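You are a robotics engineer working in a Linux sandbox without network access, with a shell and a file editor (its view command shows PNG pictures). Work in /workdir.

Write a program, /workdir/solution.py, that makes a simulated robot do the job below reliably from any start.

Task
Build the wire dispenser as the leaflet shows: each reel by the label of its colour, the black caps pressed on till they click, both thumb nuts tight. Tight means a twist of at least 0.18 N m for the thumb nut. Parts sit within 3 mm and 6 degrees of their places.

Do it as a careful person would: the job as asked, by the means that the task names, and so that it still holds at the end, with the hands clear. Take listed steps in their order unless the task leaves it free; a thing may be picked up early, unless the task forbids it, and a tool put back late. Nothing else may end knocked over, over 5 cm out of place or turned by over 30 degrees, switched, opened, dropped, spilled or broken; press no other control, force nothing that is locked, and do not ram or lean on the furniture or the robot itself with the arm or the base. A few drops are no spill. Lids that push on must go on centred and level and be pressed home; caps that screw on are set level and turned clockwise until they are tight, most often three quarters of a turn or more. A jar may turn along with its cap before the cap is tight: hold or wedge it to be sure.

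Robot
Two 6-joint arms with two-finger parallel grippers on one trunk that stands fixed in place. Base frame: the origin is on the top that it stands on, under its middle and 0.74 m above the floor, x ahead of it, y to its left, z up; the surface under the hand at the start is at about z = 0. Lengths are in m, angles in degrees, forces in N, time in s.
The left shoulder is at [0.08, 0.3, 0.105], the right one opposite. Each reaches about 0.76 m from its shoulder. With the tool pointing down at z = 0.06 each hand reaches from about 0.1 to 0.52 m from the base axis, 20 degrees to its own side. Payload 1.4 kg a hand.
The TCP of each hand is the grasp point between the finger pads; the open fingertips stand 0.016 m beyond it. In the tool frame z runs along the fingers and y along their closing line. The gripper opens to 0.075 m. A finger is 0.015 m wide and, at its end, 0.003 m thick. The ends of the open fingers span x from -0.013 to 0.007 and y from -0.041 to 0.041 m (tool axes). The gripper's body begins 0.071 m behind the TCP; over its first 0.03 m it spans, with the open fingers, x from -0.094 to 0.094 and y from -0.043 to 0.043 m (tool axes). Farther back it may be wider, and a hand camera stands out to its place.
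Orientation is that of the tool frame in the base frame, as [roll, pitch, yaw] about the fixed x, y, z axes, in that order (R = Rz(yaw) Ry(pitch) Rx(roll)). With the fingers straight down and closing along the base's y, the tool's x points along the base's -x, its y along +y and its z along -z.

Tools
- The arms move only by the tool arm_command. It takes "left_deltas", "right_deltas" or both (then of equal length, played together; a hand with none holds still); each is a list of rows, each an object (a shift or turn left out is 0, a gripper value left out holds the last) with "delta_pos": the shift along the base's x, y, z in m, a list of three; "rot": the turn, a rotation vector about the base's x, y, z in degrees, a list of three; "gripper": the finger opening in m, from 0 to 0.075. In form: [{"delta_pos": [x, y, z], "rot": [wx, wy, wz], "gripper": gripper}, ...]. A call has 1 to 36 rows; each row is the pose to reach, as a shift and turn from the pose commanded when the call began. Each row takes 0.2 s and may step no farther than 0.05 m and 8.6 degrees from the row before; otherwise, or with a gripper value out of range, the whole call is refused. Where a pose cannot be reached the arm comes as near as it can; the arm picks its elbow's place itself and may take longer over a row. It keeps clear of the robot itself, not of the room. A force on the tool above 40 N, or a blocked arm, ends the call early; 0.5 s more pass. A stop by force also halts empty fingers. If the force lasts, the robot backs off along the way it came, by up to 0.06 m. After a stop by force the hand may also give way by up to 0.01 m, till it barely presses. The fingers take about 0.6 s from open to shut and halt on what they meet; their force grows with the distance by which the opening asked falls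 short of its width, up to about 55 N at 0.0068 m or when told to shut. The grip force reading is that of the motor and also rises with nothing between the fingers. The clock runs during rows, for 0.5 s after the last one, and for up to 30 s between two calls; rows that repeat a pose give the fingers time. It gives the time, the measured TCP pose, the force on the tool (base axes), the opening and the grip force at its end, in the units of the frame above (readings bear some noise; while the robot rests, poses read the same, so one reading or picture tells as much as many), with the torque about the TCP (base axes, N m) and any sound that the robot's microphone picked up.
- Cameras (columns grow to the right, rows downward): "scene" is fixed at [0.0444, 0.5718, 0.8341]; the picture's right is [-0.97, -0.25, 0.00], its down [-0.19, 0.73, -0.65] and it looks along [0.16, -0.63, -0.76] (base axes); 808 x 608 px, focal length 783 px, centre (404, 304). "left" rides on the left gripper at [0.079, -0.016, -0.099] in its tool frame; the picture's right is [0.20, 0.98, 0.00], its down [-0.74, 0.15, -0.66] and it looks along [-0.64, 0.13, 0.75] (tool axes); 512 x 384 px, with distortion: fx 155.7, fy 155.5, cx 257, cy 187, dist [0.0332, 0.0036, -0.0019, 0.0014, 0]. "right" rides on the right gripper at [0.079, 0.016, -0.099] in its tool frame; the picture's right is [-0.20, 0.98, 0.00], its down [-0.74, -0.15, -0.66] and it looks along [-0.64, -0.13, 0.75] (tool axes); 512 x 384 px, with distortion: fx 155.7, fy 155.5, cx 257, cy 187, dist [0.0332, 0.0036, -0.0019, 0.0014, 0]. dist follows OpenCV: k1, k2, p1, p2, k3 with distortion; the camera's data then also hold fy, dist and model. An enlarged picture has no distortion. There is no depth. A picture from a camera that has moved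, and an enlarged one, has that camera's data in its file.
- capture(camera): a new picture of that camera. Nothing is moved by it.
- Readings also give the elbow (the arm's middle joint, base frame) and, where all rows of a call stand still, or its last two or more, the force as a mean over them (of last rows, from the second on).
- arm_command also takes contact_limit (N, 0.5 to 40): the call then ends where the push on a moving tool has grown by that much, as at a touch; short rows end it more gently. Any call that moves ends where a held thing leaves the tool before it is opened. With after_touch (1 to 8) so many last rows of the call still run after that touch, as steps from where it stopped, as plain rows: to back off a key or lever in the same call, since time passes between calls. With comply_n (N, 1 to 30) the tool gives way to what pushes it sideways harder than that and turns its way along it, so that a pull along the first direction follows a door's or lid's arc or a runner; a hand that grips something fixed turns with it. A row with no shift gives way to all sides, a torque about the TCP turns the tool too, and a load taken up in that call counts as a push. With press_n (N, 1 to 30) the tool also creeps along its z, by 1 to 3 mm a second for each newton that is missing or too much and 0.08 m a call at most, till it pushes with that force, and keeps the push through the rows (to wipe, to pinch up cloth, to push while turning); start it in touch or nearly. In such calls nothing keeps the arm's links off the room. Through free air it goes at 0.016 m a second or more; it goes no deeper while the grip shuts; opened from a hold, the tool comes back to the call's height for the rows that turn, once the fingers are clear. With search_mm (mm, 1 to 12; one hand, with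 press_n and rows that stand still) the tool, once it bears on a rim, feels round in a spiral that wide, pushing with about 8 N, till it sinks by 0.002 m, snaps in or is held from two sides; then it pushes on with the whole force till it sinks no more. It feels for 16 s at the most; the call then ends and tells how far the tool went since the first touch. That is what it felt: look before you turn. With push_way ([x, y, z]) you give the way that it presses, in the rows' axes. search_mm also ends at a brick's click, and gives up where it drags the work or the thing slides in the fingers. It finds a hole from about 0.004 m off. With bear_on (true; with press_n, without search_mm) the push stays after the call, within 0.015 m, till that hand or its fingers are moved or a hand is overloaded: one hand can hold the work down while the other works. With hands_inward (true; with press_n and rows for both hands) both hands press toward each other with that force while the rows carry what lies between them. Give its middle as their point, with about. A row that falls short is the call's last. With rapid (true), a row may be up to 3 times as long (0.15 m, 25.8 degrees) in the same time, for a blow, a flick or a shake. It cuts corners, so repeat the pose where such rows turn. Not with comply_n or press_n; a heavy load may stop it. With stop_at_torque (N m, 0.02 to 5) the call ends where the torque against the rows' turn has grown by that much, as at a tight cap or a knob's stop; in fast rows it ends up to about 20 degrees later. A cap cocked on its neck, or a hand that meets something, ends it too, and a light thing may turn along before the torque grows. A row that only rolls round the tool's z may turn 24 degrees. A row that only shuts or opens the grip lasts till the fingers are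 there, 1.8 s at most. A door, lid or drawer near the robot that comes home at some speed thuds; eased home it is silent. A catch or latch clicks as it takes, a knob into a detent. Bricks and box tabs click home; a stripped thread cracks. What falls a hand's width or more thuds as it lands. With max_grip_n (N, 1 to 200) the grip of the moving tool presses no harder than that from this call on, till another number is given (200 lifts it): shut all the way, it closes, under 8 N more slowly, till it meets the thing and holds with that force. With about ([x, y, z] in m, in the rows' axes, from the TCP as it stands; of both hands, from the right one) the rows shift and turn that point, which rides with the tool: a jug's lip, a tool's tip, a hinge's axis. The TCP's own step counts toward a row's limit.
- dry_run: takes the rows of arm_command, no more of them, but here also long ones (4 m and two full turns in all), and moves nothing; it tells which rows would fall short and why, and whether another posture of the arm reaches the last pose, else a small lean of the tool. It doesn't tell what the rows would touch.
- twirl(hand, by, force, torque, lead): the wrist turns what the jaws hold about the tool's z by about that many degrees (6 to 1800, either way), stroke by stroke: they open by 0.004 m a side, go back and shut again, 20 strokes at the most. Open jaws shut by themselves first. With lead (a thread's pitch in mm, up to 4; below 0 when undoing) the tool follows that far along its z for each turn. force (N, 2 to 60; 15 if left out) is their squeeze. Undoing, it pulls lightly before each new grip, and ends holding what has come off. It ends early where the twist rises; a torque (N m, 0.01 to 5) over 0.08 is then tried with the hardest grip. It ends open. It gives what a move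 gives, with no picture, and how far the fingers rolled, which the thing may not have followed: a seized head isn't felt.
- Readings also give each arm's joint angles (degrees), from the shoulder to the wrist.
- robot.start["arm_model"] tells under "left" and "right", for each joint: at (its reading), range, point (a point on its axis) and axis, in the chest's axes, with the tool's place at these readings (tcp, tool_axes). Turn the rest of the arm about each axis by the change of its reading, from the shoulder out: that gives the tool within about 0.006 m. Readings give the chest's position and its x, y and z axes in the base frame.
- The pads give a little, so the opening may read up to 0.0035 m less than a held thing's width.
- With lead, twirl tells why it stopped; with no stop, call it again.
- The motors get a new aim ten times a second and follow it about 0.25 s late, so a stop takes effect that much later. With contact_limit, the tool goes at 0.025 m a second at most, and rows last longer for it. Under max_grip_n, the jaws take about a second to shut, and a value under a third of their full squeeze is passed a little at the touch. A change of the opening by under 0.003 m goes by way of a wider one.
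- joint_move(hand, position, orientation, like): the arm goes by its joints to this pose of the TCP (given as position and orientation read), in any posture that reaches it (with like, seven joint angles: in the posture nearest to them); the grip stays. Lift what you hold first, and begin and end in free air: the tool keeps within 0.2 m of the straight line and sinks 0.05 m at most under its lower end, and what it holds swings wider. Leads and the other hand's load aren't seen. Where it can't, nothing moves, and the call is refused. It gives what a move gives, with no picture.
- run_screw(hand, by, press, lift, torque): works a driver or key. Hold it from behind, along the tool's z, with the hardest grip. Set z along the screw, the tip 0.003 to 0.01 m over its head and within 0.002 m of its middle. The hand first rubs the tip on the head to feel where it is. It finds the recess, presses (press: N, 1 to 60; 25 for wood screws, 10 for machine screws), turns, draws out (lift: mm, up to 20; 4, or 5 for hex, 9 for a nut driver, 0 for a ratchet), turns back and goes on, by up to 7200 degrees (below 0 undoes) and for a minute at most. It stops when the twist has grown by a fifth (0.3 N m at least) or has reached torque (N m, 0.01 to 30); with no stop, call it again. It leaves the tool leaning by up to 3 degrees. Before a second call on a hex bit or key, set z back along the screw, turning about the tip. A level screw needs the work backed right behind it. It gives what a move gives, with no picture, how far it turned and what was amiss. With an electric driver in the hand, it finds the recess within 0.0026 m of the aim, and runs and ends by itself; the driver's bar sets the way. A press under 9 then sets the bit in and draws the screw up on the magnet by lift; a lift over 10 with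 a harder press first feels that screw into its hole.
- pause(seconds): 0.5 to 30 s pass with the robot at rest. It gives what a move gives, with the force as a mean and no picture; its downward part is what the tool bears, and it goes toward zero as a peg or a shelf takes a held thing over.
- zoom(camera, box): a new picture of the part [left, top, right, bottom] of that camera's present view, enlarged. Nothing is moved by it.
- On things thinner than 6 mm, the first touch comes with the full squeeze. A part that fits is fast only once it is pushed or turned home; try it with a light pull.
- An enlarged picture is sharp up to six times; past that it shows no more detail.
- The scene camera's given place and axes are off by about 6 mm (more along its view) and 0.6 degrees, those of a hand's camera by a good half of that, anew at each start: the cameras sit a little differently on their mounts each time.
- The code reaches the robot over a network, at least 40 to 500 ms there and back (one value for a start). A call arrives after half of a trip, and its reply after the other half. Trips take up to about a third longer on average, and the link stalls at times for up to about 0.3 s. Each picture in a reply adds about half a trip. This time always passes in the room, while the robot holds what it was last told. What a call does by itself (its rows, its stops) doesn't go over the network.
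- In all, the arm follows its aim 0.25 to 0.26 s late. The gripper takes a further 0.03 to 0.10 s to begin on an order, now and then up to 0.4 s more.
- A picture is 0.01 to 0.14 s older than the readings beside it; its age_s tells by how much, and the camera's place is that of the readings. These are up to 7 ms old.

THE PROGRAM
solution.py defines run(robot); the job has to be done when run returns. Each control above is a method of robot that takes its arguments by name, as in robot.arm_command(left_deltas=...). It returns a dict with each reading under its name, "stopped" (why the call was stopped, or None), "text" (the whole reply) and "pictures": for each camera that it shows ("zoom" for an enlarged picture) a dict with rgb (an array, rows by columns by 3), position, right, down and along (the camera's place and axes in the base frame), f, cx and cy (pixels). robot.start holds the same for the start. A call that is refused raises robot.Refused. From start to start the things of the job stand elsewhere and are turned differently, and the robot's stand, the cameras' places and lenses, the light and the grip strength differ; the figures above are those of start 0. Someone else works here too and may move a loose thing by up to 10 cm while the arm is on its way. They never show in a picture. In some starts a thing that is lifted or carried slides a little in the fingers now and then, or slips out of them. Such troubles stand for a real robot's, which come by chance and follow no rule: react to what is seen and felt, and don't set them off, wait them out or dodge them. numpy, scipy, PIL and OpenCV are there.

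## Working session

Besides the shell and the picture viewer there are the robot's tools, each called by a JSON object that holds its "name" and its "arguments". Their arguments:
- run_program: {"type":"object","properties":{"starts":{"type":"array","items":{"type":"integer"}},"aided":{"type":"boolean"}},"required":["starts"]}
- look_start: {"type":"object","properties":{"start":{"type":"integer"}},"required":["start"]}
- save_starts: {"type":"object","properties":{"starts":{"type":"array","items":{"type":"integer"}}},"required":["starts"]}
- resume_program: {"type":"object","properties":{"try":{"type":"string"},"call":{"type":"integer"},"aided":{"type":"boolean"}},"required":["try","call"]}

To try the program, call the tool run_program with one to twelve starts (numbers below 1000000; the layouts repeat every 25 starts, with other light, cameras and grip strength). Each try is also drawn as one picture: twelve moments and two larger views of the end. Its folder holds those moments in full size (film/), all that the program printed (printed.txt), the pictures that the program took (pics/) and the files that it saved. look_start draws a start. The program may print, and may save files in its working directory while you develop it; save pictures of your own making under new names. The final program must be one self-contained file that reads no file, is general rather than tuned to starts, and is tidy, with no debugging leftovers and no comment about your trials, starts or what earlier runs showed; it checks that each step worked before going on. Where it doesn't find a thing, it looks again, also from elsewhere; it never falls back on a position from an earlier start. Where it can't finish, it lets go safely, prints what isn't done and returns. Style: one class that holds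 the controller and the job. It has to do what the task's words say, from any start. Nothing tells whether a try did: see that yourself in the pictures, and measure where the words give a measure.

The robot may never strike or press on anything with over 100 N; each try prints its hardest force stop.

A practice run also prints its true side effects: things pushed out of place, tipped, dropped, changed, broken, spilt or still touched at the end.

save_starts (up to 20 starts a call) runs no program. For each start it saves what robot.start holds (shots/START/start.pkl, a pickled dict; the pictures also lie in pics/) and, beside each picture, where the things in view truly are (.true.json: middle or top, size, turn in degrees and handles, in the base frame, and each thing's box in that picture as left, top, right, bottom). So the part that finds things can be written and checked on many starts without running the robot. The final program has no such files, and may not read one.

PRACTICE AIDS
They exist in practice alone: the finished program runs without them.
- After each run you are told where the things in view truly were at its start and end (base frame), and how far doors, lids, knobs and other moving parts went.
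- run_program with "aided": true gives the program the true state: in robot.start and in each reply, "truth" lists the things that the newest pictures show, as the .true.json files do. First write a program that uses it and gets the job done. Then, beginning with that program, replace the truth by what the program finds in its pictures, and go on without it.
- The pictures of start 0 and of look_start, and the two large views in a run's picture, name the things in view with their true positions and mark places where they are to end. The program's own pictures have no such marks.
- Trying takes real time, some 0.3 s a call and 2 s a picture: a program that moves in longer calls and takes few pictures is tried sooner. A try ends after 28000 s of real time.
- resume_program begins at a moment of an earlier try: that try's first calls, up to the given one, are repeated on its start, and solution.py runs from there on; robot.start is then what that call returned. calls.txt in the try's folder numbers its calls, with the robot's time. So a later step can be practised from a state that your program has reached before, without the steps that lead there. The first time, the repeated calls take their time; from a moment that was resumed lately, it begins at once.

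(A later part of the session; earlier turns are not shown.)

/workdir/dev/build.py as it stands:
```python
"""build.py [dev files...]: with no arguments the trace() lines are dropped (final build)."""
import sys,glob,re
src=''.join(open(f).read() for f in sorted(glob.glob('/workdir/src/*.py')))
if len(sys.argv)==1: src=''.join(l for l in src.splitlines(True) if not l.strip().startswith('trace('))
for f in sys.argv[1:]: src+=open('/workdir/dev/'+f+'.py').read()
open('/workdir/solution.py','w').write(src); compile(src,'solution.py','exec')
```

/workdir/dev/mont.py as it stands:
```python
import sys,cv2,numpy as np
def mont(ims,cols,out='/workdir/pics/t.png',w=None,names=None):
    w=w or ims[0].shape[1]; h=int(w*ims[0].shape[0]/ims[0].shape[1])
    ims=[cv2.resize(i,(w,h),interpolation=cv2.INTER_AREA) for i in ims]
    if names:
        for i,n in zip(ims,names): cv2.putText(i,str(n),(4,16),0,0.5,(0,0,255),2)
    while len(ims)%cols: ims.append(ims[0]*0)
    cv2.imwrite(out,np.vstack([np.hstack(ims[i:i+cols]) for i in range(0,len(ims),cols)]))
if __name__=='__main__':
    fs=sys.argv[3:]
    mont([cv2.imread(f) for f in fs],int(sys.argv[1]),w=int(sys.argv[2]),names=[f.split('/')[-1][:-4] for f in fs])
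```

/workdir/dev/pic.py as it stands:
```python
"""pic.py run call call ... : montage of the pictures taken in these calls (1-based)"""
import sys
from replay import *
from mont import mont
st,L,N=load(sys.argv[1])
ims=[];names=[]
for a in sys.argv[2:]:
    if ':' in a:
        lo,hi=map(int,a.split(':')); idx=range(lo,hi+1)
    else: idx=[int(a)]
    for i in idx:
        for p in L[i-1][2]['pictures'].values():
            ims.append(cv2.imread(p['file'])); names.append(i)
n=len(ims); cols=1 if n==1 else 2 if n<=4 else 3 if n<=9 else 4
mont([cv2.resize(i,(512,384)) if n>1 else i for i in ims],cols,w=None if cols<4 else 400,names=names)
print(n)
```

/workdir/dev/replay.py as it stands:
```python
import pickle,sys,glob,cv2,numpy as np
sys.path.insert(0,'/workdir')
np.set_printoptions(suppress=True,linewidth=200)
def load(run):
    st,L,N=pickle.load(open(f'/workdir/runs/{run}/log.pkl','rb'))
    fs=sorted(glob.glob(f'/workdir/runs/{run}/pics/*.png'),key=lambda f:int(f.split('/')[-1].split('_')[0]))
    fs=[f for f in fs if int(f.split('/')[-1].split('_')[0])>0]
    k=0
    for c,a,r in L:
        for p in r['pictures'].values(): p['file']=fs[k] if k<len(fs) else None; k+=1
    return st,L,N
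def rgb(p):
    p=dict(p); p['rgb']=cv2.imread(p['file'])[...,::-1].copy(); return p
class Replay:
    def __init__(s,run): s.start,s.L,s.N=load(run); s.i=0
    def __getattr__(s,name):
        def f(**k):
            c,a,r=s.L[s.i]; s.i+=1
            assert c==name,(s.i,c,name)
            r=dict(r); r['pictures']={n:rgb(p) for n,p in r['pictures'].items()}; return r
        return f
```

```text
............................................................................................................................................................................................................................................................................................................................................................................................................................................................................................................................................................................................................................................................................................................................................................................................................................................................................................................................................................................................................................................................................................................................................................................................................................................................................................................................................................................................................................................................................................................................................................................................................................................................................................................................................................................................................................................................................................................................................................................
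Traceback (most recent call last):
  File "solution.py", line 1793, in run
    raise NotImplementedError('practice build: it does only a part of the job')
NotImplementedError: practice build: it does only a part of the job

start 4: the program crashed; ended at 581 s after 384 calls; force stops 0; side effects: none; picture: runs/031_start4/film.png
truly, at the start (base frame, m): felt washer middle [0.231, -0.029, 0.004], turned -73.0 degrees; blue wire reel middle [0.375, 0.04, 0.015], turned -28.0 degrees; nylon roller middle [0.148, -0.323, 0.007], turned -148.0 degrees; felt washer middle [0.213, 0.109, 0.004], turned -13.0 degrees; green wire reel middle [0.416, 0.199, 0.015], turned 52.0 degrees; nylon roller middle [0.257, -0.129, 0.007], turned -154.0 degrees; felt washer middle [0.229, -0.215, 0.004], turned 150.0 degrees; red wire reel middle [0.143, -0.047, 0.015], turned -80.0 degrees; nylon roller middle [0.132, -0.393, 0.007], turned -59.0 degrees; roller guard middle [0.467, -0.426, 0.015], turned -85.0 degrees; spindle cap middle [0.262, -0.355, 0.008], turned -159.0 degrees; spindle cap middle [0.313, -0.389, 0.008], turned 76.0 degrees; spindle cap middle [0.394, -0.347, 0.008], turned 76.0 degrees; thumb nut middle [0.285, -0.524, 0.007], turned 45.0 degrees; thumb nut middle [0.38, -0.517, 0.007], turned -117.0 degrees; yellow jig peg middle [0.405, 0.291, 0.027], turned 90.0 degrees
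truly, at the end (base frame, m): felt washer middle [0.231, -0.029, 0.004], turned -73.0 degrees; blue wire reel middle [0.375, 0.04, 0.015], turned -28.0 degrees; nylon roller middle [0.148, -0.323, 0.007], turned -148.0 degrees; felt washer middle [0.213, 0.109, 0.004], turned -13.0 degrees; green wire reel middle [0.416, 0.199, 0.015], turned 52.0 degrees; nylon roller middle [0.312, -0.151, 0.025], turned -120.0 degrees; felt washer middle [0.229, -0.215, 0.004], turned 150.0 degrees; red wire reel middle [0.143, -0.047, 0.015], turned -80.0 degrees; nylon roller middle [0.311, -0.209, 0.025], turned -46.0 degrees; roller guard middle [0.324, -0.179, 0.036], turned -90.0 degrees; spindle cap middle [0.262, -0.355, 0.008], turned -159.0 degrees; spindle cap middle [0.313, -0.389, 0.008], turned 76.0 degrees; spindle cap middle [0.399, -0.344, 0.008], turned 75.0 degrees; thumb nut middle [0.285, -0.524, 0.007], turned 45.0 degrees; thumb nut middle [0.38, -0.517, 0.007], turned -117.0 degrees; teal t-shirt middle [0.212, -0.839, 0.022]
53  0.47  1.59  7.94 14.24  4.17] [-0.6  1.2  0.1] [0.14 0.12 0.03]
[382] seated guard 0.81 [0.5 0.2 1.5] [-0.2  0.3  0.1]
The wire dispenser is built.
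cpu 82
............................................................................................................................................................................................................................................................................................................................................................................................................................................................................................................................................................................................................................................................................................................................................................................................................................................................................................................................................................................................................................................................................................................................................................................................................................................................................................................................................................................................................................................................................................................................................................................................................................................................................................................................................................................................................................................................................................................................................................................
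Traceback (most recent call last):
  File "solution.py", line 1793, in run
    raise NotImplementedError('practice build: it does only a part of the job')
NotImplementedError: practice build: it does only a part of the job

start 10: the program crashed; ended at 676 s after 421 calls; force stops 0; side effects: none; picture: runs/031_start10/film.png
truly, at the start (base frame, m): felt washer middle [0.177, 0.007, 0.004], turned -91.0 degrees; blue wire reel middle [0.412, 0.19, 0.015], turned -47.0 degrees; nylon roller middle [0.357, -0.324, 0.007], turned 123.0 degrees; felt washer middle [0.472, 0.296, 0.004], turned 23.0 degrees; green wire reel middle [0.589, 0.244, 0.015], turned 174.0 degrees; nylon roller middle [0.257, -0.425, 0.007], turned 36.0 degrees; felt washer middle [0.212, 0.081, 0.004], turned 67.0 degrees; red wire reel middle [0.293, 0.231, 0.015], turned -113.0 degrees; nylon roller middle [0.582, -0.41, 0.007], turned 145.0 degrees; roller guard middle [0.444, -0.343, 0.015], turned -93.0 degrees; spindle cap middle [0.25, -0.243, 0.008], turned 11.0 degrees; spindle cap middle [0.328, -0.258, 0.008], turned -104.0 degrees; spindle cap middle [0.399, -0.228, 0.008], turned 66.0 degrees; thumb nut middle [0.151, -0.399, 0.007], turned -85.0 degrees; thumb nut middle [0.294, -0.322, 0.007], turned 102.0 degrees; yellow jig peg middle [0.405, 0.391, 0.027], turned 90.0 degrees
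truly, at the end (base frame, m): felt washer middle [0.177, 0.007, 0.004], turned -91.0 degrees; blue wire reel middle [0.412, 0.19, 0.015], turned -47.0 degrees; nylon roller middle [0.312, -0.109, 0.025], turned -179.0 degrees; felt washer middle [0.472, 0.296, 0.004], turned 23.0 degrees; green wire reel middle [0.589, 0.244, 0.015], turned 174.0 degrees; nylon roller middle [0.311, -0.051, 0.025], turned 116.0 degrees; felt washer middle [0.212, 0.081, 0.004], turned 67.0 degrees; red wire reel middle [0.293, 0.231, 0.015], turned -113.0 degrees; nylon roller middle [0.582, -0.41, 0.007], turned 145.0 degrees; roller guard middle [0.323, -0.08, 0.036], turned 90.0 degrees; spindle cap middle [0.25, -0.243, 0.008], turned 11.0 degrees; spindle cap middle [0.328, -0.258, 0.008], turned -104.0 degrees; spindle cap middle [0.399, -0.228, 0.008], turned 66.0 degrees; thumb nut middle [0.151, -0.399, 0.007], turned -85.0 degrees; thumb nut middle [0.294, -0.322, 0.007], turned 102.0 degrees; teal t-shirt middle [0.212, -0.739, 0.022]
53  1.37  6.46 12.18  4.35] [-0.7 -1.3  0.6] [-0.2   0.12  0.01]
[419] seated guard 0.85 [-0.  -0.6  0. ] [-0.5  0.1 -0.1]
The wire dispenser is built.
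cpu 82
............................................................................................................................................................................................................................................................................................................................................................................................................................................................................................................................................................................................................................................................................................................................................................................................................................................................................................................................................................................................................................................................................................................................................................................................................................................................................................................................................................................................................................................................................................................................................................................................................................................................................................................................................................................................................................................................................................................................................................................
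Traceback (most recent call last):
  File "solution.py", line 1793, in run
    raise NotImplementedError('practice build: it does only a part of the job')
NotImplementedError: practice build: it does only a part of the job

start 12: the program crashed; ended at 475 s after 390 calls; force stops 0; side effects: none; picture: runs/031_start12/film.png
truly, at the start (base frame, m): felt washer middle [0.229, -0.126, 0.004], turned -164.0 degrees; blue wire reel middle [0.349, 0.161, 0.015], turned 130.0 degrees; nylon roller middle [0.281, -0.354, 0.007], turned -131.0 degrees; felt washer middle [0.209, 0.026, 0.004], turned 163.0 degrees; green wire reel middle [0.426, 0.33, 0.015], turned 157.0 degrees; nylon roller middle [0.278, -0.308, 0.007], turned -91.0 degrees; felt washer middle [0.614, 0.238, 0.004], turned -131.0 degrees; red wire reel middle [0.245, 0.18, 0.015], turned -41.0 degrees; nylon roller middle [0.468, -0.198, 0.007], turned 86.0 degrees; roller guard middle [0.47, -0.307, 0.015], turned -92.0 degrees; spindle cap middle [0.25, -0.182, 0.008], turned 125.0 degrees; spindle cap middle [0.347, -0.219, 0.008], turned 9.0 degrees; spindle cap middle [0.363, -0.264, 0.008], turned 89.0 degrees; thumb nut middle [0.341, -0.328, 0.007], turned -36.0 degrees; thumb nut middle [0.384, -0.389, 0.007], turned 138.0 degrees; wooden rest middle [0.47, -0.307, 0.006], turned -92.0 degrees
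truly, at the end (base frame, m): felt washer middle [0.229, -0.126, 0.004], turned -164.0 degrees; blue wire reel middle [0.349, 0.161, 0.015], turned 130.0 degrees; nylon roller middle [0.281, -0.354, 0.007], turned -131.0 degrees; felt washer middle [0.209, 0.026, 0.004], turned 163.0 degrees; green wire reel middle [0.426, 0.33, 0.015], turned 157.0 degrees; nylon roller middle [0.311, -0.059, 0.025], turned -59.0 degrees; felt washer middle [0.614, 0.238, 0.004], turned -131.0 degrees; red wire reel middle [0.245, 0.18, 0.015], turned -41.0 degrees; nylon roller middle [0.312, -0.001, 0.025], turned 94.0 degrees; roller guard middle [0.323, -0.03, 0.036], turned 90.0 degrees; spindle cap middle [0.25, -0.182, 0.008], turned 125.0 degrees; spindle cap middle [0.345, -0.225, 0.008], turned 15.0 degrees; spindle cap middle [0.362, -0.266, 0.008], turned 89.0 degrees; thumb nut middle [0.341, -0.328, 0.007], turned -36.0 degrees; thumb nut middle [0.384, -0.389, 0.007], turned 138.0 degrees; teal t-shirt middle [0.212, -0.689, 0.022]
56  1.89  8.62 16.78  4.34] [-0.1  0.9  0.2] [ 0.24  0.08 -0.19]
[388] seated guard 0.86 [-0.7  0.7  1.1] [-0.1  0.1  0.1]
The wire dispenser is built.
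cpu 83
............................................................................................................................................................................................................................................................................................................................................................................................................................................................................................................................................................................................................................................................................................................................................................................................................................................................................................................................................................................................................................................................................................................................................................................................................................................................................................................................................................................................................................................................................................................................................................................................................................................................................................................................................................................................................................................................................................................................................................................
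Traceback (most recent call last):
  File "solution.py", line 1793, in run
    raise NotImplementedError('practice build: it does only a part of the job')
NotImplementedError: practice build: it does only a part of the job

start 13: the program crashed; ended at 466 s after 380 calls; force stops 0; side effects: none; picture: runs/031_start13/film.png
truly, at the start (base frame, m): felt washer middle [0.134, 0.224, 0.004], turned 71.0 degrees; blue wire reel middle [0.351, 0.242, 0.015], turned -113.0 degrees; nylon roller middle [0.176, 0.025, 0.007], turned 73.0 degrees; felt washer middle [0.202, 0.152, 0.004], turned 131.0 degrees; green wire reel middle [0.595, 0.253, 0.015], turned -171.0 degrees; nylon roller middle [0.234, -0.139, 0.007], turned 70.0 degrees; felt washer middle [0.45, 0.267, 0.004], turned -163.0 degrees; red wire reel middle [0.281, 0.357, 0.015], turned 125.0 degrees; nylon roller middle [0.2, -0.086, 0.007], turned 29.0 degrees; roller guard middle [0.43, -0.258, 0.015], turned -98.0 degrees; spindle cap middle [0.249, -0.247, 0.008], turned -174.0 degrees; spindle cap middle [0.318, -0.188, 0.008], turned 122.0 degrees; spindle cap middle [0.37, -0.173, 0.008], turned -112.0 degrees; thumb nut middle [0.211, -0.197, 0.007], turned -64.0 degrees; thumb nut middle [0.333, -0.306, 0.007], turned -134.0 degrees; wooden rest middle [0.43, -0.258, 0.006], turned -98.0 degrees
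truly, at the end (base frame, m): felt washer middle [0.134, 0.224, 0.004], turned 71.0 degrees; blue wire reel middle [0.351, 0.242, 0.015], turned -113.0 degrees; nylon roller middle [0.311, -0.009, 0.025], turned 90.0 degrees; felt washer middle [0.202, 0.152, 0.004], turned 131.0 degrees; green wire reel middle [0.595, 0.253, 0.015], turned -171.0 degrees; nylon roller middle [0.234, -0.139, 0.007], turned 70.0 degrees; felt washer middle [0.45, 0.267, 0.004], turned -163.0 degrees; red wire reel middle [0.281, 0.357, 0.015], turned 125.0 degrees; nylon roller middle [0.311, 0.049, 0.025], turned 26.0 degrees; roller guard middle [0.323, 0.019, 0.036], turned -90.0 degrees; spindle cap middle [0.249, -0.247, 0.008], turned -174.0 degrees; spindle cap middle [0.318, -0.188, 0.008], turned 122.0 degrees; spindle cap middle [0.367, -0.175, 0.008], turned -109.0 degrees; thumb nut middle [0.211, -0.197, 0.007], turned -64.0 degrees; thumb nut middle [0.333, -0.306, 0.007], turned -134.0 degrees; teal t-shirt middle [0.212, -0.639, 0.022]
55  0.51  1.63  8.48 14.58  4.36] [1.2 0.7 0.3] [ 0.09  0.13 -0.16]
[378] seated guard 0.81 [0.  0.1 0.7] [-0.3  0.2  0. ]
The wire dispenser is built.
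cpu 70
............................................................................................................................................................................................................................................................................................................................................................................................................................................................................................................................................................................................................................................................................................................................................................................................................................................................................................................................................................................................................................................................................................................................................................................................................................................................................................................................................................................................................................................................................................................................................................................................................................................................................................................................................................................................................................................................................................................................................................................
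Traceback (most recent call last):
  File "solution.py", line 1793, in run
    raise NotImplementedError('practice build: it does only a part of the job')
NotImplementedError: practice build: it does only a part of the job

start 16: the program crashed; ended at 717 s after 413 calls; force stops 0; side effects: none; picture: runs/031_start16/film.png
truly, at the start (base frame, m): felt washer middle [0.338, 0.173, 0.004], turned -90.0 degrees; blue wire reel middle [0.323, 0.055, 0.015], turned -83.0 degrees; felt washer middle [0.248, -0.011, 0.004], turned -43.0 degrees; green wire reel middle [0.586, 0.135, 0.015], turned -98.0 degrees; nylon roller middle [0.265, -0.443, 0.007], turned 28.0 degrees; felt washer middle [0.169, -0.058, 0.004], turned 79.0 degrees; red wire reel middle [0.18, 0.104, 0.015], turned -25.0 degrees; nylon roller middle [0.335, -0.471, 0.007], turned -77.0 degrees; roller guard middle [0.48, -0.439, 0.015], turned -83.0 degrees; spindle cap middle [0.187, -0.347, 0.008], turned 104.0 degrees; spindle cap middle [0.35, -0.418, 0.008], turned 24.0 degrees; spindle cap middle [0.374, -0.376, 0.008], turned -93.0 degrees; thumb nut middle [0.31, -0.552, 0.007], turned -58.0 degrees; thumb nut middle [0.29, -0.378, 0.007], turned 113.0 degrees; yellow jig peg middle [0.405, 0.291, 0.027], turned 90.0 degrees; red jig peg middle [0.405, 0.339, 0.027], turned 90.0 degrees
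truly, at the end (base frame, m): felt washer middle [0.338, 0.173, 0.004], turned -90.0 degrees; blue wire reel middle [0.323, 0.055, 0.015], turned -83.0 degrees; nylon roller middle [0.311, -0.209, 0.025], turned 160.0 degrees; felt washer middle [0.248, -0.011, 0.004], turned -43.0 degrees; green wire reel middle [0.586, 0.135, 0.015], turned -98.0 degrees; nylon roller middle [0.311, -0.151, 0.025], turned 108.0 degrees; felt washer middle [0.169, -0.058, 0.004], turned 79.0 degrees; red wire reel middle [0.18, 0.104, 0.015], turned -25.0 degrees; nylon roller middle [0.36, -0.538, 0.007], turned -79.0 degrees; roller guard middle [0.324, -0.18, 0.036], turned -90.0 degrees; spindle cap middle [0.187, -0.347, 0.008], turned 104.0 degrees; spindle cap middle [0.35, -0.418, 0.008], turned 24.0 degrees; spindle cap middle [0.37, -0.376, 0.008], turned -94.0 degrees; thumb nut middle [0.31, -0.552, 0.007], turned -58.0 degrees; thumb nut middle [0.29, -0.378, 0.007], turned 113.0 degrees; teal t-shirt middle [0.212, -0.839, 0.022]
 0.41  1.16  7.15 11.2   4.08] [-1.   0.6  0.3] [ 0.3   0.07 -0.02]
[411] seated guard 0.69 [0.2 0.1 1.2] [-0.5  0.1  0.3]
The wire dispenser is built.
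cpu 87
............................................................................................................................................................................................................................................................................................................................................................................................................................................................................................................................................................................................................................................................................................................................................................................................................................................................................................................................................................................................................................................................................................................................................................................................................................................................................................................................................................................................................................................................................................................................................................................................................................................................................................................................................................................................................................................................................................................................................................................
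Traceback (most recent call last):
  File "solution.py", line 1793, in run
    raise NotImplementedError('practice build: it does only a part of the job')
NotImplementedError: practice build: it does only a part of the job

start 19: the program crashed; ended at 637 s after 368 calls; force stops 0; side effects: none; picture: runs/031_start19/film.png
truly, at the start (base frame, m): felt washer middle [0.212, -0.164, 0.004], turned 136.0 degrees; blue wire reel middle [0.406, 0.316, 0.015], turned -81.0 degrees; nylon roller middle [0.129, -0.071, 0.007], turned -84.0 degrees; felt washer middle [0.16, 0.182, 0.004], turned -141.0 degrees; green wire reel middle [0.435, 0.138, 0.015], turned -138.0 degrees; nylon roller middle [0.552, -0.376, 0.007], turned -145.0 degrees; felt washer middle [0.177, 0.066, 0.004], turned -180.0 degrees; red wire reel middle [0.26, 0.202, 0.015], turned 7.0 degrees; nylon roller middle [0.501, -0.135, 0.007], turned -100.0 degrees; roller guard middle [0.463, -0.378, 0.015], turned -89.0 degrees; spindle cap middle [0.123, -0.165, 0.008], turned 162.0 degrees; spindle cap middle [0.273, -0.3, 0.008], turned 48.0 degrees; spindle cap middle [0.329, -0.247, 0.008], turned 54.0 degrees; thumb nut middle [0.295, -0.388, 0.007], turned -105.0 degrees; thumb nut middle [0.348, -0.327, 0.007], turned 13.0 degrees; yellow jig peg middle [0.405, 0.391, 0.027], turned 90.0 degrees
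truly, at the end (base frame, m): felt washer middle [0.212, -0.164, 0.004], turned 136.0 degrees; blue wire reel middle [0.406, 0.316, 0.015], turned -81.0 degrees; nylon roller middle [0.311, -0.051, 0.025], turned -138.0 degrees; felt washer middle [0.16, 0.182, 0.004], turned -141.0 degrees; green wire reel middle [0.435, 0.138, 0.015], turned -138.0 degrees; nylon roller middle [0.311, -0.109, 0.025], turned -67.0 degrees; felt washer middle [0.177, 0.066, 0.004], turned -180.0 degrees; red wire reel middle [0.26, 0.202, 0.015], turned 7.0 degrees; nylon roller middle [0.501, -0.135, 0.007], turned -100.0 degrees; roller guard middle [0.342, -0.16, 0.035], turned -137.0 degrees; spindle cap middle [0.123, -0.165, 0.008], turned 162.0 degrees; spindle cap middle [0.273, -0.3, 0.008], turned 48.0 degrees; spindle cap middle [0.329, -0.247, 0.008], turned 54.0 degrees; thumb nut middle [0.295, -0.388, 0.007], turned -105.0 degrees; thumb nut middle [0.348, -0.327, 0.007], turned 13.0 degrees; teal t-shirt middle [0.212, -0.739, 0.022]
ookout right [ 0.42 -0.17  0.14]
[362] lookout right [ 0.35 -0.54  0.14]
[365] lookout left [0.42 0.17 0.14]
Stopped: PROBE TIMEOUT.
Not fitted: guard.
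cpu 73
............................................................................................................................................................................................................................................................................................................................................................................................................................................................................................................................................................................................................................................................................................................................................................................................................................................................................................................................................................................................................................................................................................................................................................................................................................................................................................................................................................................................................................................................................................................................................................................................................................................................................................................................................................................................................................................................................................................................................................................
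Traceback (most recent call last):
  File "solution.py", line 1793, in run
    raise NotImplementedError('practice build: it does only a part of the job')
NotImplementedError: practice build: it does only a part of the job

start 23: the program crashed; ended at 604 s after 385 calls; force stops 0; side effects: none; picture: runs/031_start23/film.png
truly, at the start (base frame, m): felt washer middle [0.15, 0.213, 0.004], turned -155.0 degrees; blue wire reel middle [0.39, 0.256, 0.015], turned -91.0 degrees; nylon roller middle [0.35, -0.245, 0.007], turned 172.0 degrees; felt washer middle [0.175, 0.03, 0.004], turned 165.0 degrees; green wire reel middle [0.618, 0.277, 0.015], turned -120.0 degrees; nylon roller middle [0.272, -0.329, 0.007], turned 50.0 degrees; felt washer middle [0.297, 0.26, 0.004], turned -175.0 degrees; red wire reel middle [0.373, 0.364, 0.015], turned 75.0 degrees; nylon roller middle [0.414, -0.312, 0.007], turned -1.0 degrees; roller guard middle [0.47, -0.235, 0.015], turned -90.0 degrees; spindle cap middle [0.205, -0.122, 0.008], turned -178.0 degrees; spindle cap middle [0.234, -0.162, 0.008], turned 97.0 degrees; spindle cap middle [0.402, -0.181, 0.008], turned -179.0 degrees; thumb nut middle [0.272, -0.213, 0.007], turned 108.0 degrees; thumb nut middle [0.353, -0.299, 0.007], turned -149.0 degrees; wooden rest middle [0.47, -0.235, 0.006], turned -90.0 degrees
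truly, at the end (base frame, m): felt washer middle [0.15, 0.213, 0.004], turned -155.0 degrees; blue wire reel middle [0.39, 0.256, 0.015], turned -91.0 degrees; nylon roller middle [0.311, -0.009, 0.025], turned -150.0 degrees; felt washer middle [0.175, 0.03, 0.004], turned 165.0 degrees; green wire reel middle [0.618, 0.277, 0.015], turned -120.0 degrees; nylon roller middle [0.311, 0.049, 0.025], turned 112.0 degrees; felt washer middle [0.297, 0.26, 0.004], turned -175.0 degrees; red wire reel middle [0.373, 0.364, 0.015], turned 75.0 degrees; nylon roller middle [0.414, -0.312, 0.007], turned -1.0 degrees; roller guard middle [0.322, 0.019, 0.036], turned -90.0 degrees; spindle cap middle [0.205, -0.122, 0.008], turned -178.0 degrees; spindle cap middle [0.234, -0.162, 0.008], turned 97.0 degrees; spindle cap middle [0.415, -0.226, 0.008], turned -152.0 degrees; thumb nut middle [0.272, -0.213, 0.007], turned 108.0 degrees; thumb nut middle [0.353, -0.299, 0.007], turned -149.0 degrees; teal t-shirt middle [0.212, -0.639, 0.022]
0.47 0.34 1.06 6.38 8.46 3.66] [0.2 1.  0.4] [ 0.23  0.07 -0.11]
[383] seated guard 0.88 [-0.4 -0.3 -0.9] [ 0.8  0.1 -0.1]
The wire dispenser is built.
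cpu 76
............................................................................................................................................................................................................................................................................................................................................................................................................................................................................................................................................................................................................................................................................................................................................................................................................................................................................................................................................................................................................................................................................................................................................................................................................................................................................................................................................................................................................................................................................................................................................................................................................................................................................................................................................................................................................................................................................................................................................................................
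Traceback (most recent call last):
  File "solution.py", line 1793, in run
    raise NotImplementedError('practice build: it does only a part of the job')
NotImplementedError: practice build: it does only a part of the job
```

```bash
cd /workdir; cp dev/sol030.py solution.py; for s in 407 1 2 4 10 12 13 16 19 23; do echo "== $s"; sed -n '/DROPPED/,$p' runs/031_start$s/printed.txt | grep -E "DROPPED|RECOVERED|loose guard|take|LOST|Stopped|force|blocked|aside" | cut -c1-170 | sed 's/\[{.*//' ; done | head -230
```

```text
== 407
[168] DROPPED 210.1 [-0.029 -0.118  0.129] 
[206] loose guard 0.88 [ 383.5 -284.1   17.5] [-1.5 -0.6 -0.5] up 105.1 [ 0. -0.]
[208] loose guard 0.88 [ 383.5 -284.4   17.1] [-0.  -0.3 -0.4] up 105.1 [-0.  0.]
[211] take -75 6 0.0335 [2.2, -0.3, 5.2]
[213] RECOVERED 253.7
[216] DROPPED 257.8 [-0.013 -0.102  0.13 ] 
[254] loose guard 0.95 [ 356.1 -310.9   17. ] [ 0.5 -0.2 -1. ] up 156.4 [ 0.02 -0.01]
[256] loose guard 0.99 [ 356.4 -312.1   16.6] [ 0.4 -1.2 -0.4] up 156.1 [ 0.02 -0.02]
[259] take -24 6 0.0331 [0.4, -0.1, 4.0]
[261] RECOVERED 298.0
[265] DROPPED 306.4 [-0.071 -0.016  0.129] 
[305] loose guard 0.96 [ 261.  -185.     0.5] [-0.  -0.6  0.5] up 88.3 [0. 0.]
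[307] loose guard 0.94 [ 260.7 -185.3   -0.4] [-0.2 -0.2 -0.9] up 88.3 [0. 0.]
  #310 t=351.4 arm_command: stopped in row 3 (right hand): | stopped in row 3 (right hand): the force on the tool passed its limit at 58 N (the readings are from after th
[310] take 88 6 0.0453 [-2.3, 1.6, 16.4]
[317] loose guard 0.99 [ 260.5 -188.    -0.8] [-0.1 -0.1 -0.8] up 88.6 [0.   0.01]
[319] loose guard 0.99 [ 260.3 -187.8   -2.3] [-0.2  0.2 -1.5] up 88.6 [0.01 0.01]
[321] take -91 30 0.0445 [-4.6, 11.9, 23.1]
[328] loose guard 0.97 [ 261.2 -185.2    0.3] [-0.1  0.1  0.3] up 88.3 [0. 0.]
[330] loose guard 0.96 [ 260.6 -185.5   -0.4] [-0.5 -0.3 -0.7] up 88.2 [0. 0.]
  #333 t=412.7 arm_command: stopped in row 3 (right hand): | stopped in row 3 (right hand): the force on the tool passed its limit at 62 N (the readings are from after th
[333] take 88 6 0.045 [-4.1, 1.5, 17.4]
[340] loose guard 0.99 [ 259.2 -188.9   -1.1] [ 0.6  0.1 -1.1] up 88.5 [0.01 0.01]
[342] loose guard 0.99 [ 260.1 -187.9   -2.6] [ 1.   1.  -1.5] up 88.6 [0.01 0.01]
[344] take -92 30 0.0445 [-5.2, 11.8, 25.1]
[351] loose guard 0.93 [ 260.9 -184.4   -0.2] [-0.2 -0.6 -0.2] up 88.4 [0. 0.]
[353] loose guard 0.96 [ 260.6 -185.7   -0.7] [-0.3 -1.3 -0.5] up 88.3 [0. 0.]
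  #356 t=473.6 arm_command: stopped in row 3 (right hand): | stopped in row 3 (right hand): the force on the tool passed its limit at 66 N (the readings are from after th
[356] take 88 6 0.045 [-3.8, 2.1, 16.8]
[363] loose guard 0.99 [ 258.6 -188.8   -1. ] [-0.  -1.1 -1. ] up 88.4 [0.   0.01]
[365] loose guard 0.97 [ 260.1 -187.9   -1.1] [ 1.6  0.9 -0.1] up 88.6 [0.01 0.01]
[370] take -92 30 0.0331 [-1.9, -0.3, 7.2]
[372] RECOVERED 509.5
[376] DROPPED 515.2 [-0.056  0.018  0.129] 
[415] loose guard 0.99 [ 394.3 -160.    19.4] [ 0.3 -0.2  1.4] up 114.2 [-0.    0.01]
[417] loose guard 0.99 [ 393.7 -158.8   19.2] [-0.6  1.2 -0.2] up 114.4 [-0.    0.01]
[421] take 114 0 0.0334 [-4.2, -2.5, 0.2]
[423] RECOVERED 564.8
== 1
[180] DROPPED 268.7 [ 0.013 -0.131  0.133] 
[218] loose guard 0.61 [ 385.  -116.3   31. ] [-4.6  2.9 13. ] up 42.8 [-0.26 -0.32]
[220] loose guard 0.92 [ 382.8 -117.2   33.5] [-2.2 -0.9  2.5] up 42.9 [-0.28 -0.33]
[223] take 43 6 0.0333 [-1.1, -0.7, 3.2]
[225] RECOVERED 324.5
[229] DROPPED 332.4 [ 0.028 -0.143  0.131] 
[270] loose guard 0.88 [ 404.8 -120.    15.3] [ 0.7 -1.1 -2.7] up 101.7 [ 0.01 -0.01]
[272] loose guard 0.86 [ 404.1 -120.    15.5] [-0.7 -0.   0.2] up 101.8 [ 0.01 -0.01]
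[275] take 102 18 0.0333 [1.6, 0.6, 2.2]
[277] RECOVERED 392.9
[281] DROPPED 400.5 [-0.005 -0.118  0.13 ] 
[321] loose guard 0.97 [ 395.5 -129.6   12.7] [ 4.5 -8.6 -5.3] up 120.8 [-0.01 -0.21]
[323] loose guard 0.95 [ 395.1 -129.6   12.6] [-0.4 -0.  -0.1] up 120.7 [-0.01 -0.21]
[326] take -59 12 0.0334 [-4.8, -2.0, 0.9]
[328] RECOVERED 456.2
[332] DROPPED 466.2 [-0.035 -0.034  0.13 ] 
[372] loose guard 0.9 [355.7 -27.9  17.4] [ 0.1 -0.8 -0.6] up 78.8 [ 0.02 -0.01]
[374] loose guard 0.89 [356.2 -28.1  16.6] [ 0.5 -0.2 -0.9] up 78.7 [ 0.02 -0.01]
[377] take 79 6 0.0331 [-3.7, -3.8, 0.7]
[379] RECOVERED 526.1
== 2
[160] DROPPED 219.1 [-0.041 -0.157  0.131] 
[204] loose guard 0.89 [ 281.3 -444.7   15.1] [ 2.  -6.  -2.9] up 105.1 [-0.01 -0.17]
[206] loose guard 0.93 [ 281.2 -444.1   13.6] [-0.1  0.6 -1.5] up 105.3 [-0.01 -0.15]
[209] take -75 6 0.0331 [-2.6, 1.3, 0.2]
[211] RECOVERED 267.4
[215] DROPPED 276.9 [ 0.026 -0.163  0.129] 
[254] loose guard 0.93 [ 424.2 -464.7   12.5] [ 0.   0.2 -5.5] up 64.9 [-0.   -0.14]
[256] loose guard 0.91 [ 424.4 -464.3   11.7] [ 0.2  0.5 -0.8] up 64.8 [-0.01 -0.15]
[260] take 65 6 0.0335 [3.9, -1.3, 3.8]
[262] RECOVERED 327.8
[266] DROPPED 334.5 [-0.041 -0.047  0.129] 
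[300] loose guard 0.81 [ 358.2 -342.5   17.1] [ 0.2 -0.5 -0.9] up 82.6 [-0.03  0.02]
[302] loose guard 0.88 [ 357.3 -342.9   16.3] [-0.9 -0.4 -0.9] up 82.6 [0.   0.02]
[306] take -97 6 0.0333 [-4.8, 0.3, 0.3]
[308] RECOVERED 381.9
[312] DROPPED 392.2 [-0.036 -0.103  0.13 ] 
[351] loose guard 0.94 [ 345.6 -426.7   16. ] [-2.2 -2.1 -2. ] up 73.5 [0.01 0.01]
[353] loose guard 0.96 [ 345.  -426.7   16.5] [-0.7  0.1  0.5] up 73.5 [0.01 0.  ]
[356] take -106 12 0.0334 [2.8, -1.4, 5.9]
[358] RECOVERED 437.4
== 4
[160] DROPPED 261.6 [-0.014 -0.145  0.132] 
[199] loose guard 0.96 [ 335.7 -329.3   14.8] [-0.1 -8.1 -3.2] up 101.5 [ 0.05 -0.19]
[201] loose guard 0.97 [ 335.6 -328.2   15.7] [-0.1  1.1  1. ] up 101.7 [ 0.05 -0.2 ]
[204] take -78 6 0.0331 [2.9, -0.9, 2.9]
[206] RECOVERED 321.0
[210] DROPPED 331.8 [-0.013 -0.106  0.13 ] 
[247] loose guard 0.91 [ 352.4 -289.    17.1] [ 0.1 -0.7 -0.9] up 103.1 [-0.    0.01]
[249] loose guard 0.88 [ 352.1 -289.9   17. ] [-0.3 -0.9 -0. ] up 102.9 [0.   0.01]
[253] take -77 6 0.0334 [-1.0, 0.0, 1.4]
[255] RECOVERED 394.0
[259] DROPPED 405.0 [-0.013 -0.076  0.13 ] 
[298] loose guard 0.88 [ 362.8 -272.    18.1] [-0.   0.9  0.1] up 110.6 [ 0. -0.]
[300] loose guard 0.86 [ 362.4 -272.1   17.8] [-0.4 -0.2 -0.3] up 110.7 [-0.  0.]
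[303] take -69 6 0.0333 [0.3, 0.0, 2.5]
[305] RECOVERED 465.5
[309] DROPPED 475.5 [-0.    -0.096  0.13 ] 
[346] loose guard 0.9 [ 367.4 -280.    17.2] [ 0.4  2.  -0.8] up 81.7 [ 0. -0.]
[348] loose guard 0.89 [ 367.1 -279.9   17.5] [-0.3  0.1  0.2] up 81.8 [ 0.01 -0.  ]
[351] take 82 6 0.0333 [2.0, 0.2, 2.5]
[353] RECOVERED 533.5
== 10
[172] DROPPED 292.9 [ 0.002 -0.107  0.13 ] 
[214] loose guard 0.84 [ 366.3 -189.    18.1] [-0.2 -0.   0.1] up 107.4 [ 0.   -0.01]
[216] loose guard 0.76 [ 365.3 -188.3   17.9] [-1.   0.7 -0.2] up 106.9 [ 0. -0.]
[220] take 107 12 0.0332 [0.9, 0.4, 1.3]
[222] RECOVERED 367.8
[226] DROPPED 375.6 [-0.03  -0.049  0.131] 
[265] loose guard 0.79 [ 362.8 -138.5   16.7] [ 1.   2.1 -1.3] up 70.5 [-0. -0.]
[267] loose guard 0.83 [ 362.7 -139.2   17.3] [-0.  -0.7  0.6] up 70.8 [ 0.   -0.01]
[270] take 70 12 0.0332 [0.0, 1.8, 3.3]
[272] RECOVERED 442.0
[276] DROPPED 449.3 [-0.058  0.001  0.131] 
[316] loose guard 0.94 [212.1 -67.7   0.2] [1.1 0.8 0.2] up 86.7 [-0. -0.]
[318] loose guard 0.94 [213.6 -67.4   0. ] [ 1.5  0.4 -0.2] up 87.0 [0. 0.]
[322] take -93 12 0.0332 [-0.9, 4.0, 0.3]
[324] RECOVERED 518.5
[328] DROPPED 526.9 [-0.073  0.035  0.13 ] 
[369] loose guard 0.82 [319.2 -81.4  32.6] [-5.2  7.  14.6] up 110.9 [-0.04 -0.01]
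[371] loose guard 0.91 [318.3 -81.9  32. ] [-0.9 -0.5 -0.6] up 110.6 [0.01 0.01]
[374] take -69 18 0.033 [-3.3, 3.6, 0.9]
[376] RECOVERED 597.7
== 12
[166] DROPPED 225.8 [ 0.006 -0.12   0.132] 
[205] loose guard 0.96 [ 375.1 -147.1   17.2] [-0.9  0.9 -0.8] up 88.6 [ 0.   -0.01]
[207] loose guard 0.95 [ 375.1 -146.6   16.6] [-0.1  0.5 -0.6] up 88.7 [ 0.   -0.01]
[210] take 89 12 0.0331 [-2.8, -1.9, 1.7]
[212] RECOVERED 273.9
[216] DROPPED 280.5 [-0.021 -0.192  0.13 ] 
[256] loose guard 0.9 [ 341.5 -221.7   16.1] [ 1.6 -2.7 -1.9] up 134.6 [0.08 0.02]
[258] loose guard 0.96 [ 341.4 -221.5   16. ] [-0.1  0.2 -0.1] up 134.6 [0.08 0.02]
[262] take -45 6 0.0332 [-1.0, -1.0, 0.8]
[264] RECOVERED 331.6
[268] DROPPED 340.6 [-0.018 -0.039  0.129] 
[309] loose guard 0.97 [354.2 -64.8  17.4] [ 0.7 -1.1 -0.6] up 80.6 [ 0.   -0.01]
[311] loose guard 0.89 [354.2 -64.3  16.9] [-0.   0.4 -0.5] up 80.5 [ 0.   -0.01]
[315] take 81 6 0.0332 [-2.2, -1.4, 1.2]
[317] RECOVERED 391.2
[321] DROPPED 396.8 [-0.002 -0.107  0.13 ] 
[361] loose guard 0.99 [ 367.5 -133.    17.2] [ 0.5 -0.  -0.8] up 69.7 [-0.   -0.01]
[363] loose guard 0.94 [ 367.8 -132.9   16.9] [ 0.3  0.1 -0.4] up 69.7 [ 0. -0.]
[367] take 70 6 0.0332 [0.2, -0.9, 2.3]
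[369] RECOVERED 445.0
== 13
[172] DROPPED 241.2 [-0.028 -0.117  0.128] 
[206] loose guard 0.95 [369.6 -78.7  16.5] [-0.4  0.3 -1.5] up 63.2 [0. 0.]
[208] loose guard 0.91 [369.3 -79.   16.9] [-0.3 -0.3  0.4] up 63.2 [ 0.02 -0.01]
[211] take 63 12 0.0332 [-2.3, -1.1, 0.9]
[213] RECOVERED 282.6
[217] DROPPED 289.6 [-0.049 -0.202  0.128] 
[256] loose guard 0.94 [ 402.  -139.5   13.2] [ 1.4 -1.3 -4.8] up 102.2 [ 0.01 -0.06]
[258] loose guard 0.92 [ 401.7 -139.3   13.3] [-0.3  0.2  0.1] up 102.2 [ 0.01 -0.06]
[261] take 102 6 0.0331 [1.1, 0.9, 2.5]
[263] RECOVERED 337.7
[267] DROPPED 344.5 [-0.091 -0.057  0.129] 
[305] loose guard 0.75 [332.4  19.2  47.7] [-11.5  24.3  29.7] up 95.8 [0.03 0.02]
[307] loose guard 0.93 [332.1  19.8  48. ] [-0.3  0.6  0.3] up 95.8 [0.02 0.02]
[310] take -84 18 0.0333 [-1.9, 1.7, 2.2]
[312] RECOVERED 391.2
[316] DROPPED 397.0 [-0.033 -0.046  0.13 ] 
[354] loose guard 0.96 [397.5 -10.5  17.2] [-0.6  0.4 -0.8] up 77.8 [ 0. -0.]
[356] loose guard 0.96 [397.5  -9.8  17.3] [-0.   0.7  0.1] up 77.9 [ 0.01 -0.  ]
[359] take 78 6 0.033 [-2.3, -0.8, 0.4]
[361] RECOVERED 442.1
== 16
[185] DROPPED 335.9 [ 0.037 -0.155  0.127] 
[223] loose guard 0.41 [ 397.5 -321.3   14.9] [-0.6 -2.  -3.1] up 92.7 [0.   0.01]
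[224] loose guard 0.79 [ 398.8 -337.2   12. ] [  0.8 -11.9   0. ] up 93.1 [ 0.01 -0.16]
[226] loose guard 0.9 [ 398.5 -337.5   11.2] [-0.4 -0.3 -0.8] up 93.3 [ 0.   -0.15]
[230] take -87 12 0.0335 [0.3, 0.2, 0.0]
[232] RECOVERED 410.6
[236] DROPPED 422.2 [-0.006 -0.065  0.129] 
[273] loose guard 0.79 [ 367.9 -241.    18.7] [0.9 0.5 0.7] up 98.7 [-0.01  0.02]
[275] loose guard 0.78 [ 367.8 -240.6   18.1] [-0.   0.4 -0.5] up 98.8 [-0.01  0.01]
[278] take 99 6 0.0331 [-3.8, -1.8, 1.9]
[280] RECOVERED 493.3
[284] DROPPED 500.6 [-0.008 -0.05   0.131] 
[324] loose guard 0.76 [ 356.3 -229.7   16.9] [ 0.9 -0.5 -1.1] up 83.2 [ 0. -0.]
[326] loose guard 0.81 [ 356.6 -229.9   16.5] [ 0.3 -0.2 -0.4] up 83.1 [ 0.   -0.01]
[331] take 83 6 0.0333 [0.6, 1.7, 1.0]
[333] RECOVERED 579.7
[337] DROPPED 587.1 [-0.016 -0.03   0.132] 
[377] loose guard 0.81 [ 355.6 -204.6   16.3] [ 1.2 -0.3 -1.7] up 85.3 [-0.   -0.01]
[379] loose guard 0.86 [ 355.6 -205.4   17. ] [-0.  -0.8  0.7] up 85.3 [ 0.   -0.01]
[384] take 85 12 0.0331 [-1.2, -1.1, 1.6]
[386] RECOVERED 666.9
== 19
[185] DROPPED 292.7 [-0.013 -0.134  0.133] 
[224] loose guard 0.74 [ 343.  -211.9   16.1] [ 1.3  9.1 -1.9] up 86.3 [ 0.   -0.24]
[226] loose guard 0.88 [ 342.1 -215.5   16.5] [-0.9 -3.6  0.4] up 86.7 [-0.   -0.21]
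[229] take -94 12 0.033 [0.3, 0.1, -0.8]
[231] RECOVERED 353.5
[235] DROPPED 363.2 [-0.031 -0.078  0.13 ] 
Stopped: PROBE TIMEOUT.
== 23
[172] DROPPED 290.1 [ 0.024 -0.168  0.129] 
[206] loose guard 0.96 [ 422.3 -138.1    8.3] [ 2.3 -0.1 -9.7] up 27.0 [ 0.   -0.21]
[208] loose guard 0.86 [ 421.8 -139.     9.2] [-0.5 -0.9  0.9] up 26.8 [ 0.01 -0.21]
[211] take 27 12 0.0332 [2.8, 0.3, 4.6]
[213] RECOVERED 347.8
[216] DROPPED 352.4 [ 0.042 -0.17   0.13 ] 
[254] loose guard 0.81 [ 444.5 -165.3    5.3] [  2.3  -6.1 -12.7] up 9.1 [-0.05  0.36]
[256] loose guard 0.89 [ 444.7 -165.4    4.9] [ 0.3 -0.2 -0.4] up 9.3 [-0.06  0.36]
[261] take 9 12 0.033 [-4.9, -1.1, 2.6]
[263] RECOVERED 419.0
[266] DROPPED 424.2 [ 0.021 -0.137  0.128] 
[303] loose guard 0.92 [ 341.7 -131.1   10.7] [ 4.7 -4.8 -7.3] up 133.4 [-0.   -0.17]
[305] loose guard 0.91 [ 341.8 -130.9   12.2] [0.  0.2 1.5] up 133.3 [ 0.01 -0.19]
[308] take -47 6 0.0331 [2.2, 0.9, 3.4]
[310] RECOVERED 485.3
[314] DROPPED 495.0 [-0.012 -0.106  0.132] 
[350] loose guard 0.8 [363.9 -76.8  16.3] [-1.3 -0.8 -1.7] up 71.5 [ 0.   -0.01]
[352] loose guard 0.88 [364.1 -77.4  16.2] [ 0.2 -0.6 -0.1] up 71.1 [ 0.   -0.02]
[356] take 71 12 0.0332 [-3.6, -2.2, -0.3]
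[358] RECOVERED 558.1
```

```bash
cd /workdir; grep -ho "passed its limit at [0-9]* N" runs/0[12][0-9]_*/printed.txt runs/03*/printed.txt | sort -k5 -n | uniq -c | tail -12; grep -l "passed its limit" runs/0[123][0-9]_*/printed.txt; sed -n '/\[235\] DROPPED/,$p' runs/031_start19/printed.txt | grep -E "guard" | cut -c1-200 | head -30; cd dev; python3 pic.py 031_start19 235; cp ../pics/t.png ../pics/t19.png; python3 pic.py 031_start407 265 305 307 317 319 365; cp ../pics/t.png ../pics/t407c.png
```

```text
      1 passed its limit at 46 N
      5 passed its limit at 47 N
      1 passed its limit at 48 N
      1 passed its limit at 50 N
      2 passed its limit at 51 N
      1 passed its limit at 56 N
      2 passed its limit at 58 N
      2 passed its limit at 59 N
      2 passed its limit at 60 N
      1 passed its limit at 61 N
      1 passed its limit at 62 N
      1 passed its limit at 66 N
runs/014_start30/printed.txt
runs/018_start36/printed.txt
runs/018_start41/printed.txt
runs/018_start43/printed.txt
runs/021_start53/printed.txt
runs/021_start54/printed.txt
runs/022_start61/printed.txt
runs/022_start62/printed.txt
runs/027_start110/printed.txt
runs/027_start90009/printed.txt
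runs/029_start104/printed.txt
runs/029_start110/printed.txt
runs/031_start407/printed.txt
[235] DROPPED 363.2 [-0.031 -0.078  0.13 ] [{'name': 'roller guard', 'centre': [0.342, -0.16, 0.035], 'yaw': -137.0, 'tilt': 90, 'foot_top_z': [0.018, 0.052]}]
   guard:  
   guard:  
[297] check right 0.54 w0.00 guard 0.63 [ 338.3 -171.6   18.2] [3.1 4.8 0.2] up 43.2 [-0.01 -0.01]
[307] check left 0.64 w0.00 guard 0.61 [ 327.2 -185.2   15.7] [-2.1 -3.5 -2.3] up 42.7 [ 0.01 -0.  ]
[310] check left 0.69 w0.19 guard 0.67 [ 337.  -177.1   10.2] [ 2.7 -5.5 -7.8] up 41.5 [ 0.18 -0.16]
[328] check left 0.49 w0.25 guard 0.68 [ 332.  -170.    26.2] [1.5 0.  8.2] up 41.5 [-0.28  0.34]
Not fitted: guard.
1
6
```

View /workdir/pics/t19.png

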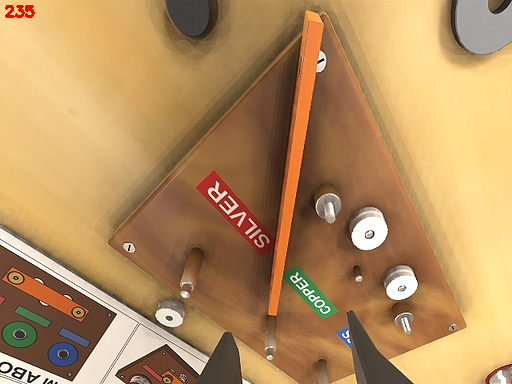

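View /workdir/pics/t407c.png

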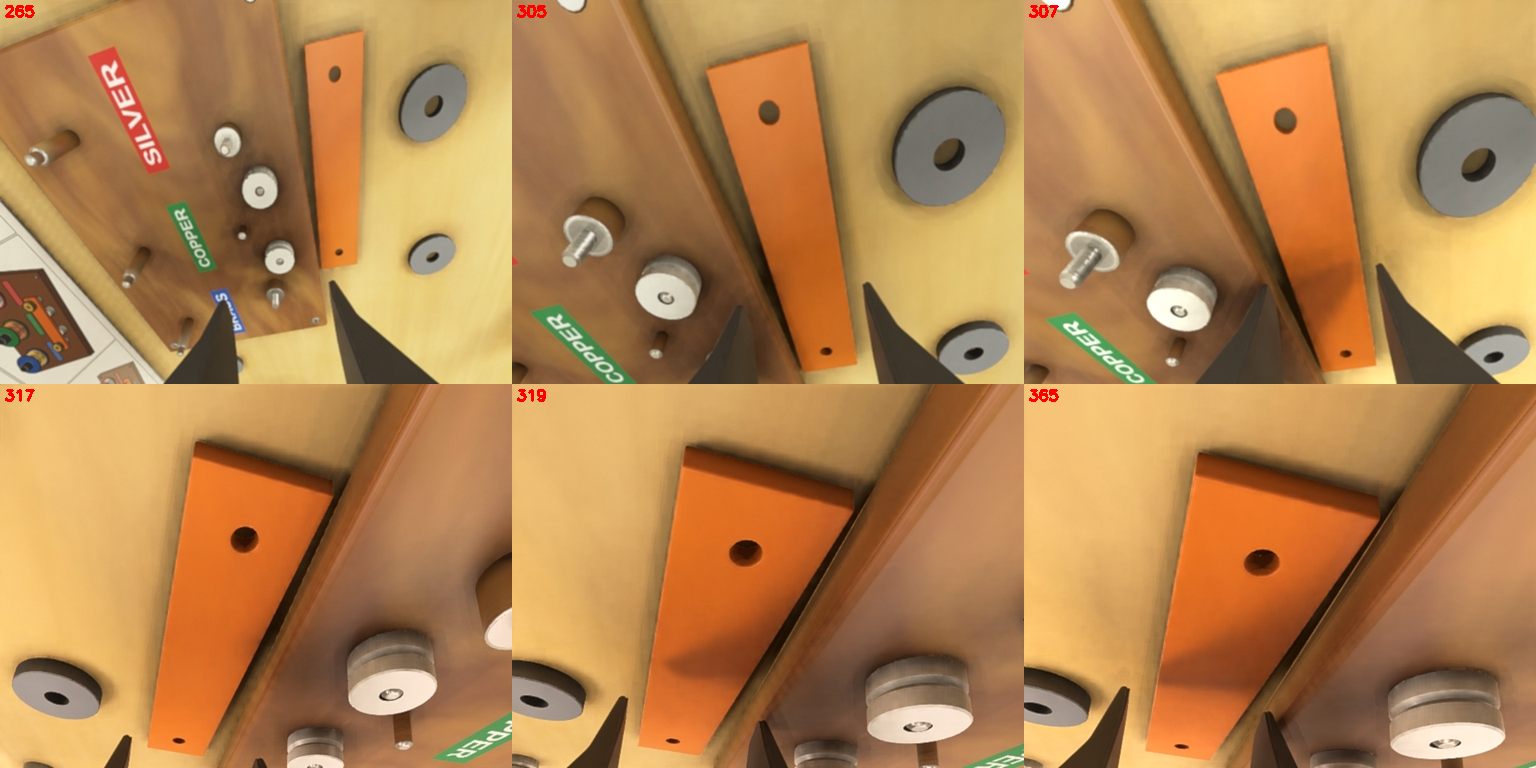

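```bash
cd /workdir; python3 dev/build.py && python3 -c "import solution" && cp solution.py dev/sol032.py && rm -rf dev/src032 && cp -r src dev/src032; diff dev/sol030.py solution.py; grep -nE "trace|open\(|truth|pickle" solution.py; python3 -m pyflakes solution.py 2>&1 | head
```

```text
515a516,521
> def tilt_of(kind, pose):
>     """The motion that tips a level guard into this pose.  The other parts' frames count as level."""
>     level = level_frame(pose[:3, 3], yaw_of(pose))
>     return pose @ np.linalg.inv(level) if kind is GUARD and angle_between(pose, level) > 2.5 else np.eye(4)
> 
> 
707a714,721
> def locate_tilted_guard(view, guess):
>     """The fit of a guard that has come to rest partly on something, near the guess."""
>     doubt, level = [0.01, 0.01, 0.01, 0.3, 0.3, 0.1], level_frame(guess[:3, 3], yaw_of(guess))
>     starts = [level @ frame(rotation=turn(np.radians([roll, pitch, 0]))) for roll in (-20, 0, 20) for pitch in range(-20, 21, 10)]
>     fits = [fit_part([view], GUARD, start, doubt, reach=0.007) for start in [guess] + starts]
>     return locate_part(view, GUARD, max(fits, key=lambda fit: fit.share).pose, doubt)
> 
> 
721a736,738
>     if fallen and part.kind is GUARD:
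>         fit = locate_tilted_guard(view, part.pose)
>         best = fit if fit.share > max(best.share + 0.03, 0.6) else best
1107a1125,1126
>                 elif floor == BASE_TOP:
>                     rests = self.over_base(part.pose[:3, 3], kind.length / 2)
1109c1128
<                     rests = self.over_base(part.pose[:3, 3]) == (floor == BASE_TOP)
---
>                     rests = not self.over_base(part.pose[:3, 3])
1228c1247
<                 tool = grasp_pose(kind, pose[:3, 3], azimuth + swing, lean)
---
>                 tool = tilt_of(kind, pose) @ grasp_pose(kind, pose[:3, 3], azimuth + swing, lean)
1332c1351
<         kind, hand = part.kind, grasp.hand
---
>         kind, hand, tilt = part.kind, grasp.hand, tilt_of(part.kind, part.pose)
1334c1353
<         pose = grasp_pose(kind, part.pose[:3, 3], heading, grasp.lean)
---
>         pose = tilt @ grasp_pose(kind, part.pose[:3, 3], heading, grasp.lean)
1341c1360
<             grip = np.linalg.inv(self.tool(hand)) @ level_frame(part.pose[:3, 3], heading)
---
>             grip = np.linalg.inv(self.tool(hand)) @ tilt @ level_frame(part.pose[:3, 3], heading)
python3.13: No module named pyflakes
```

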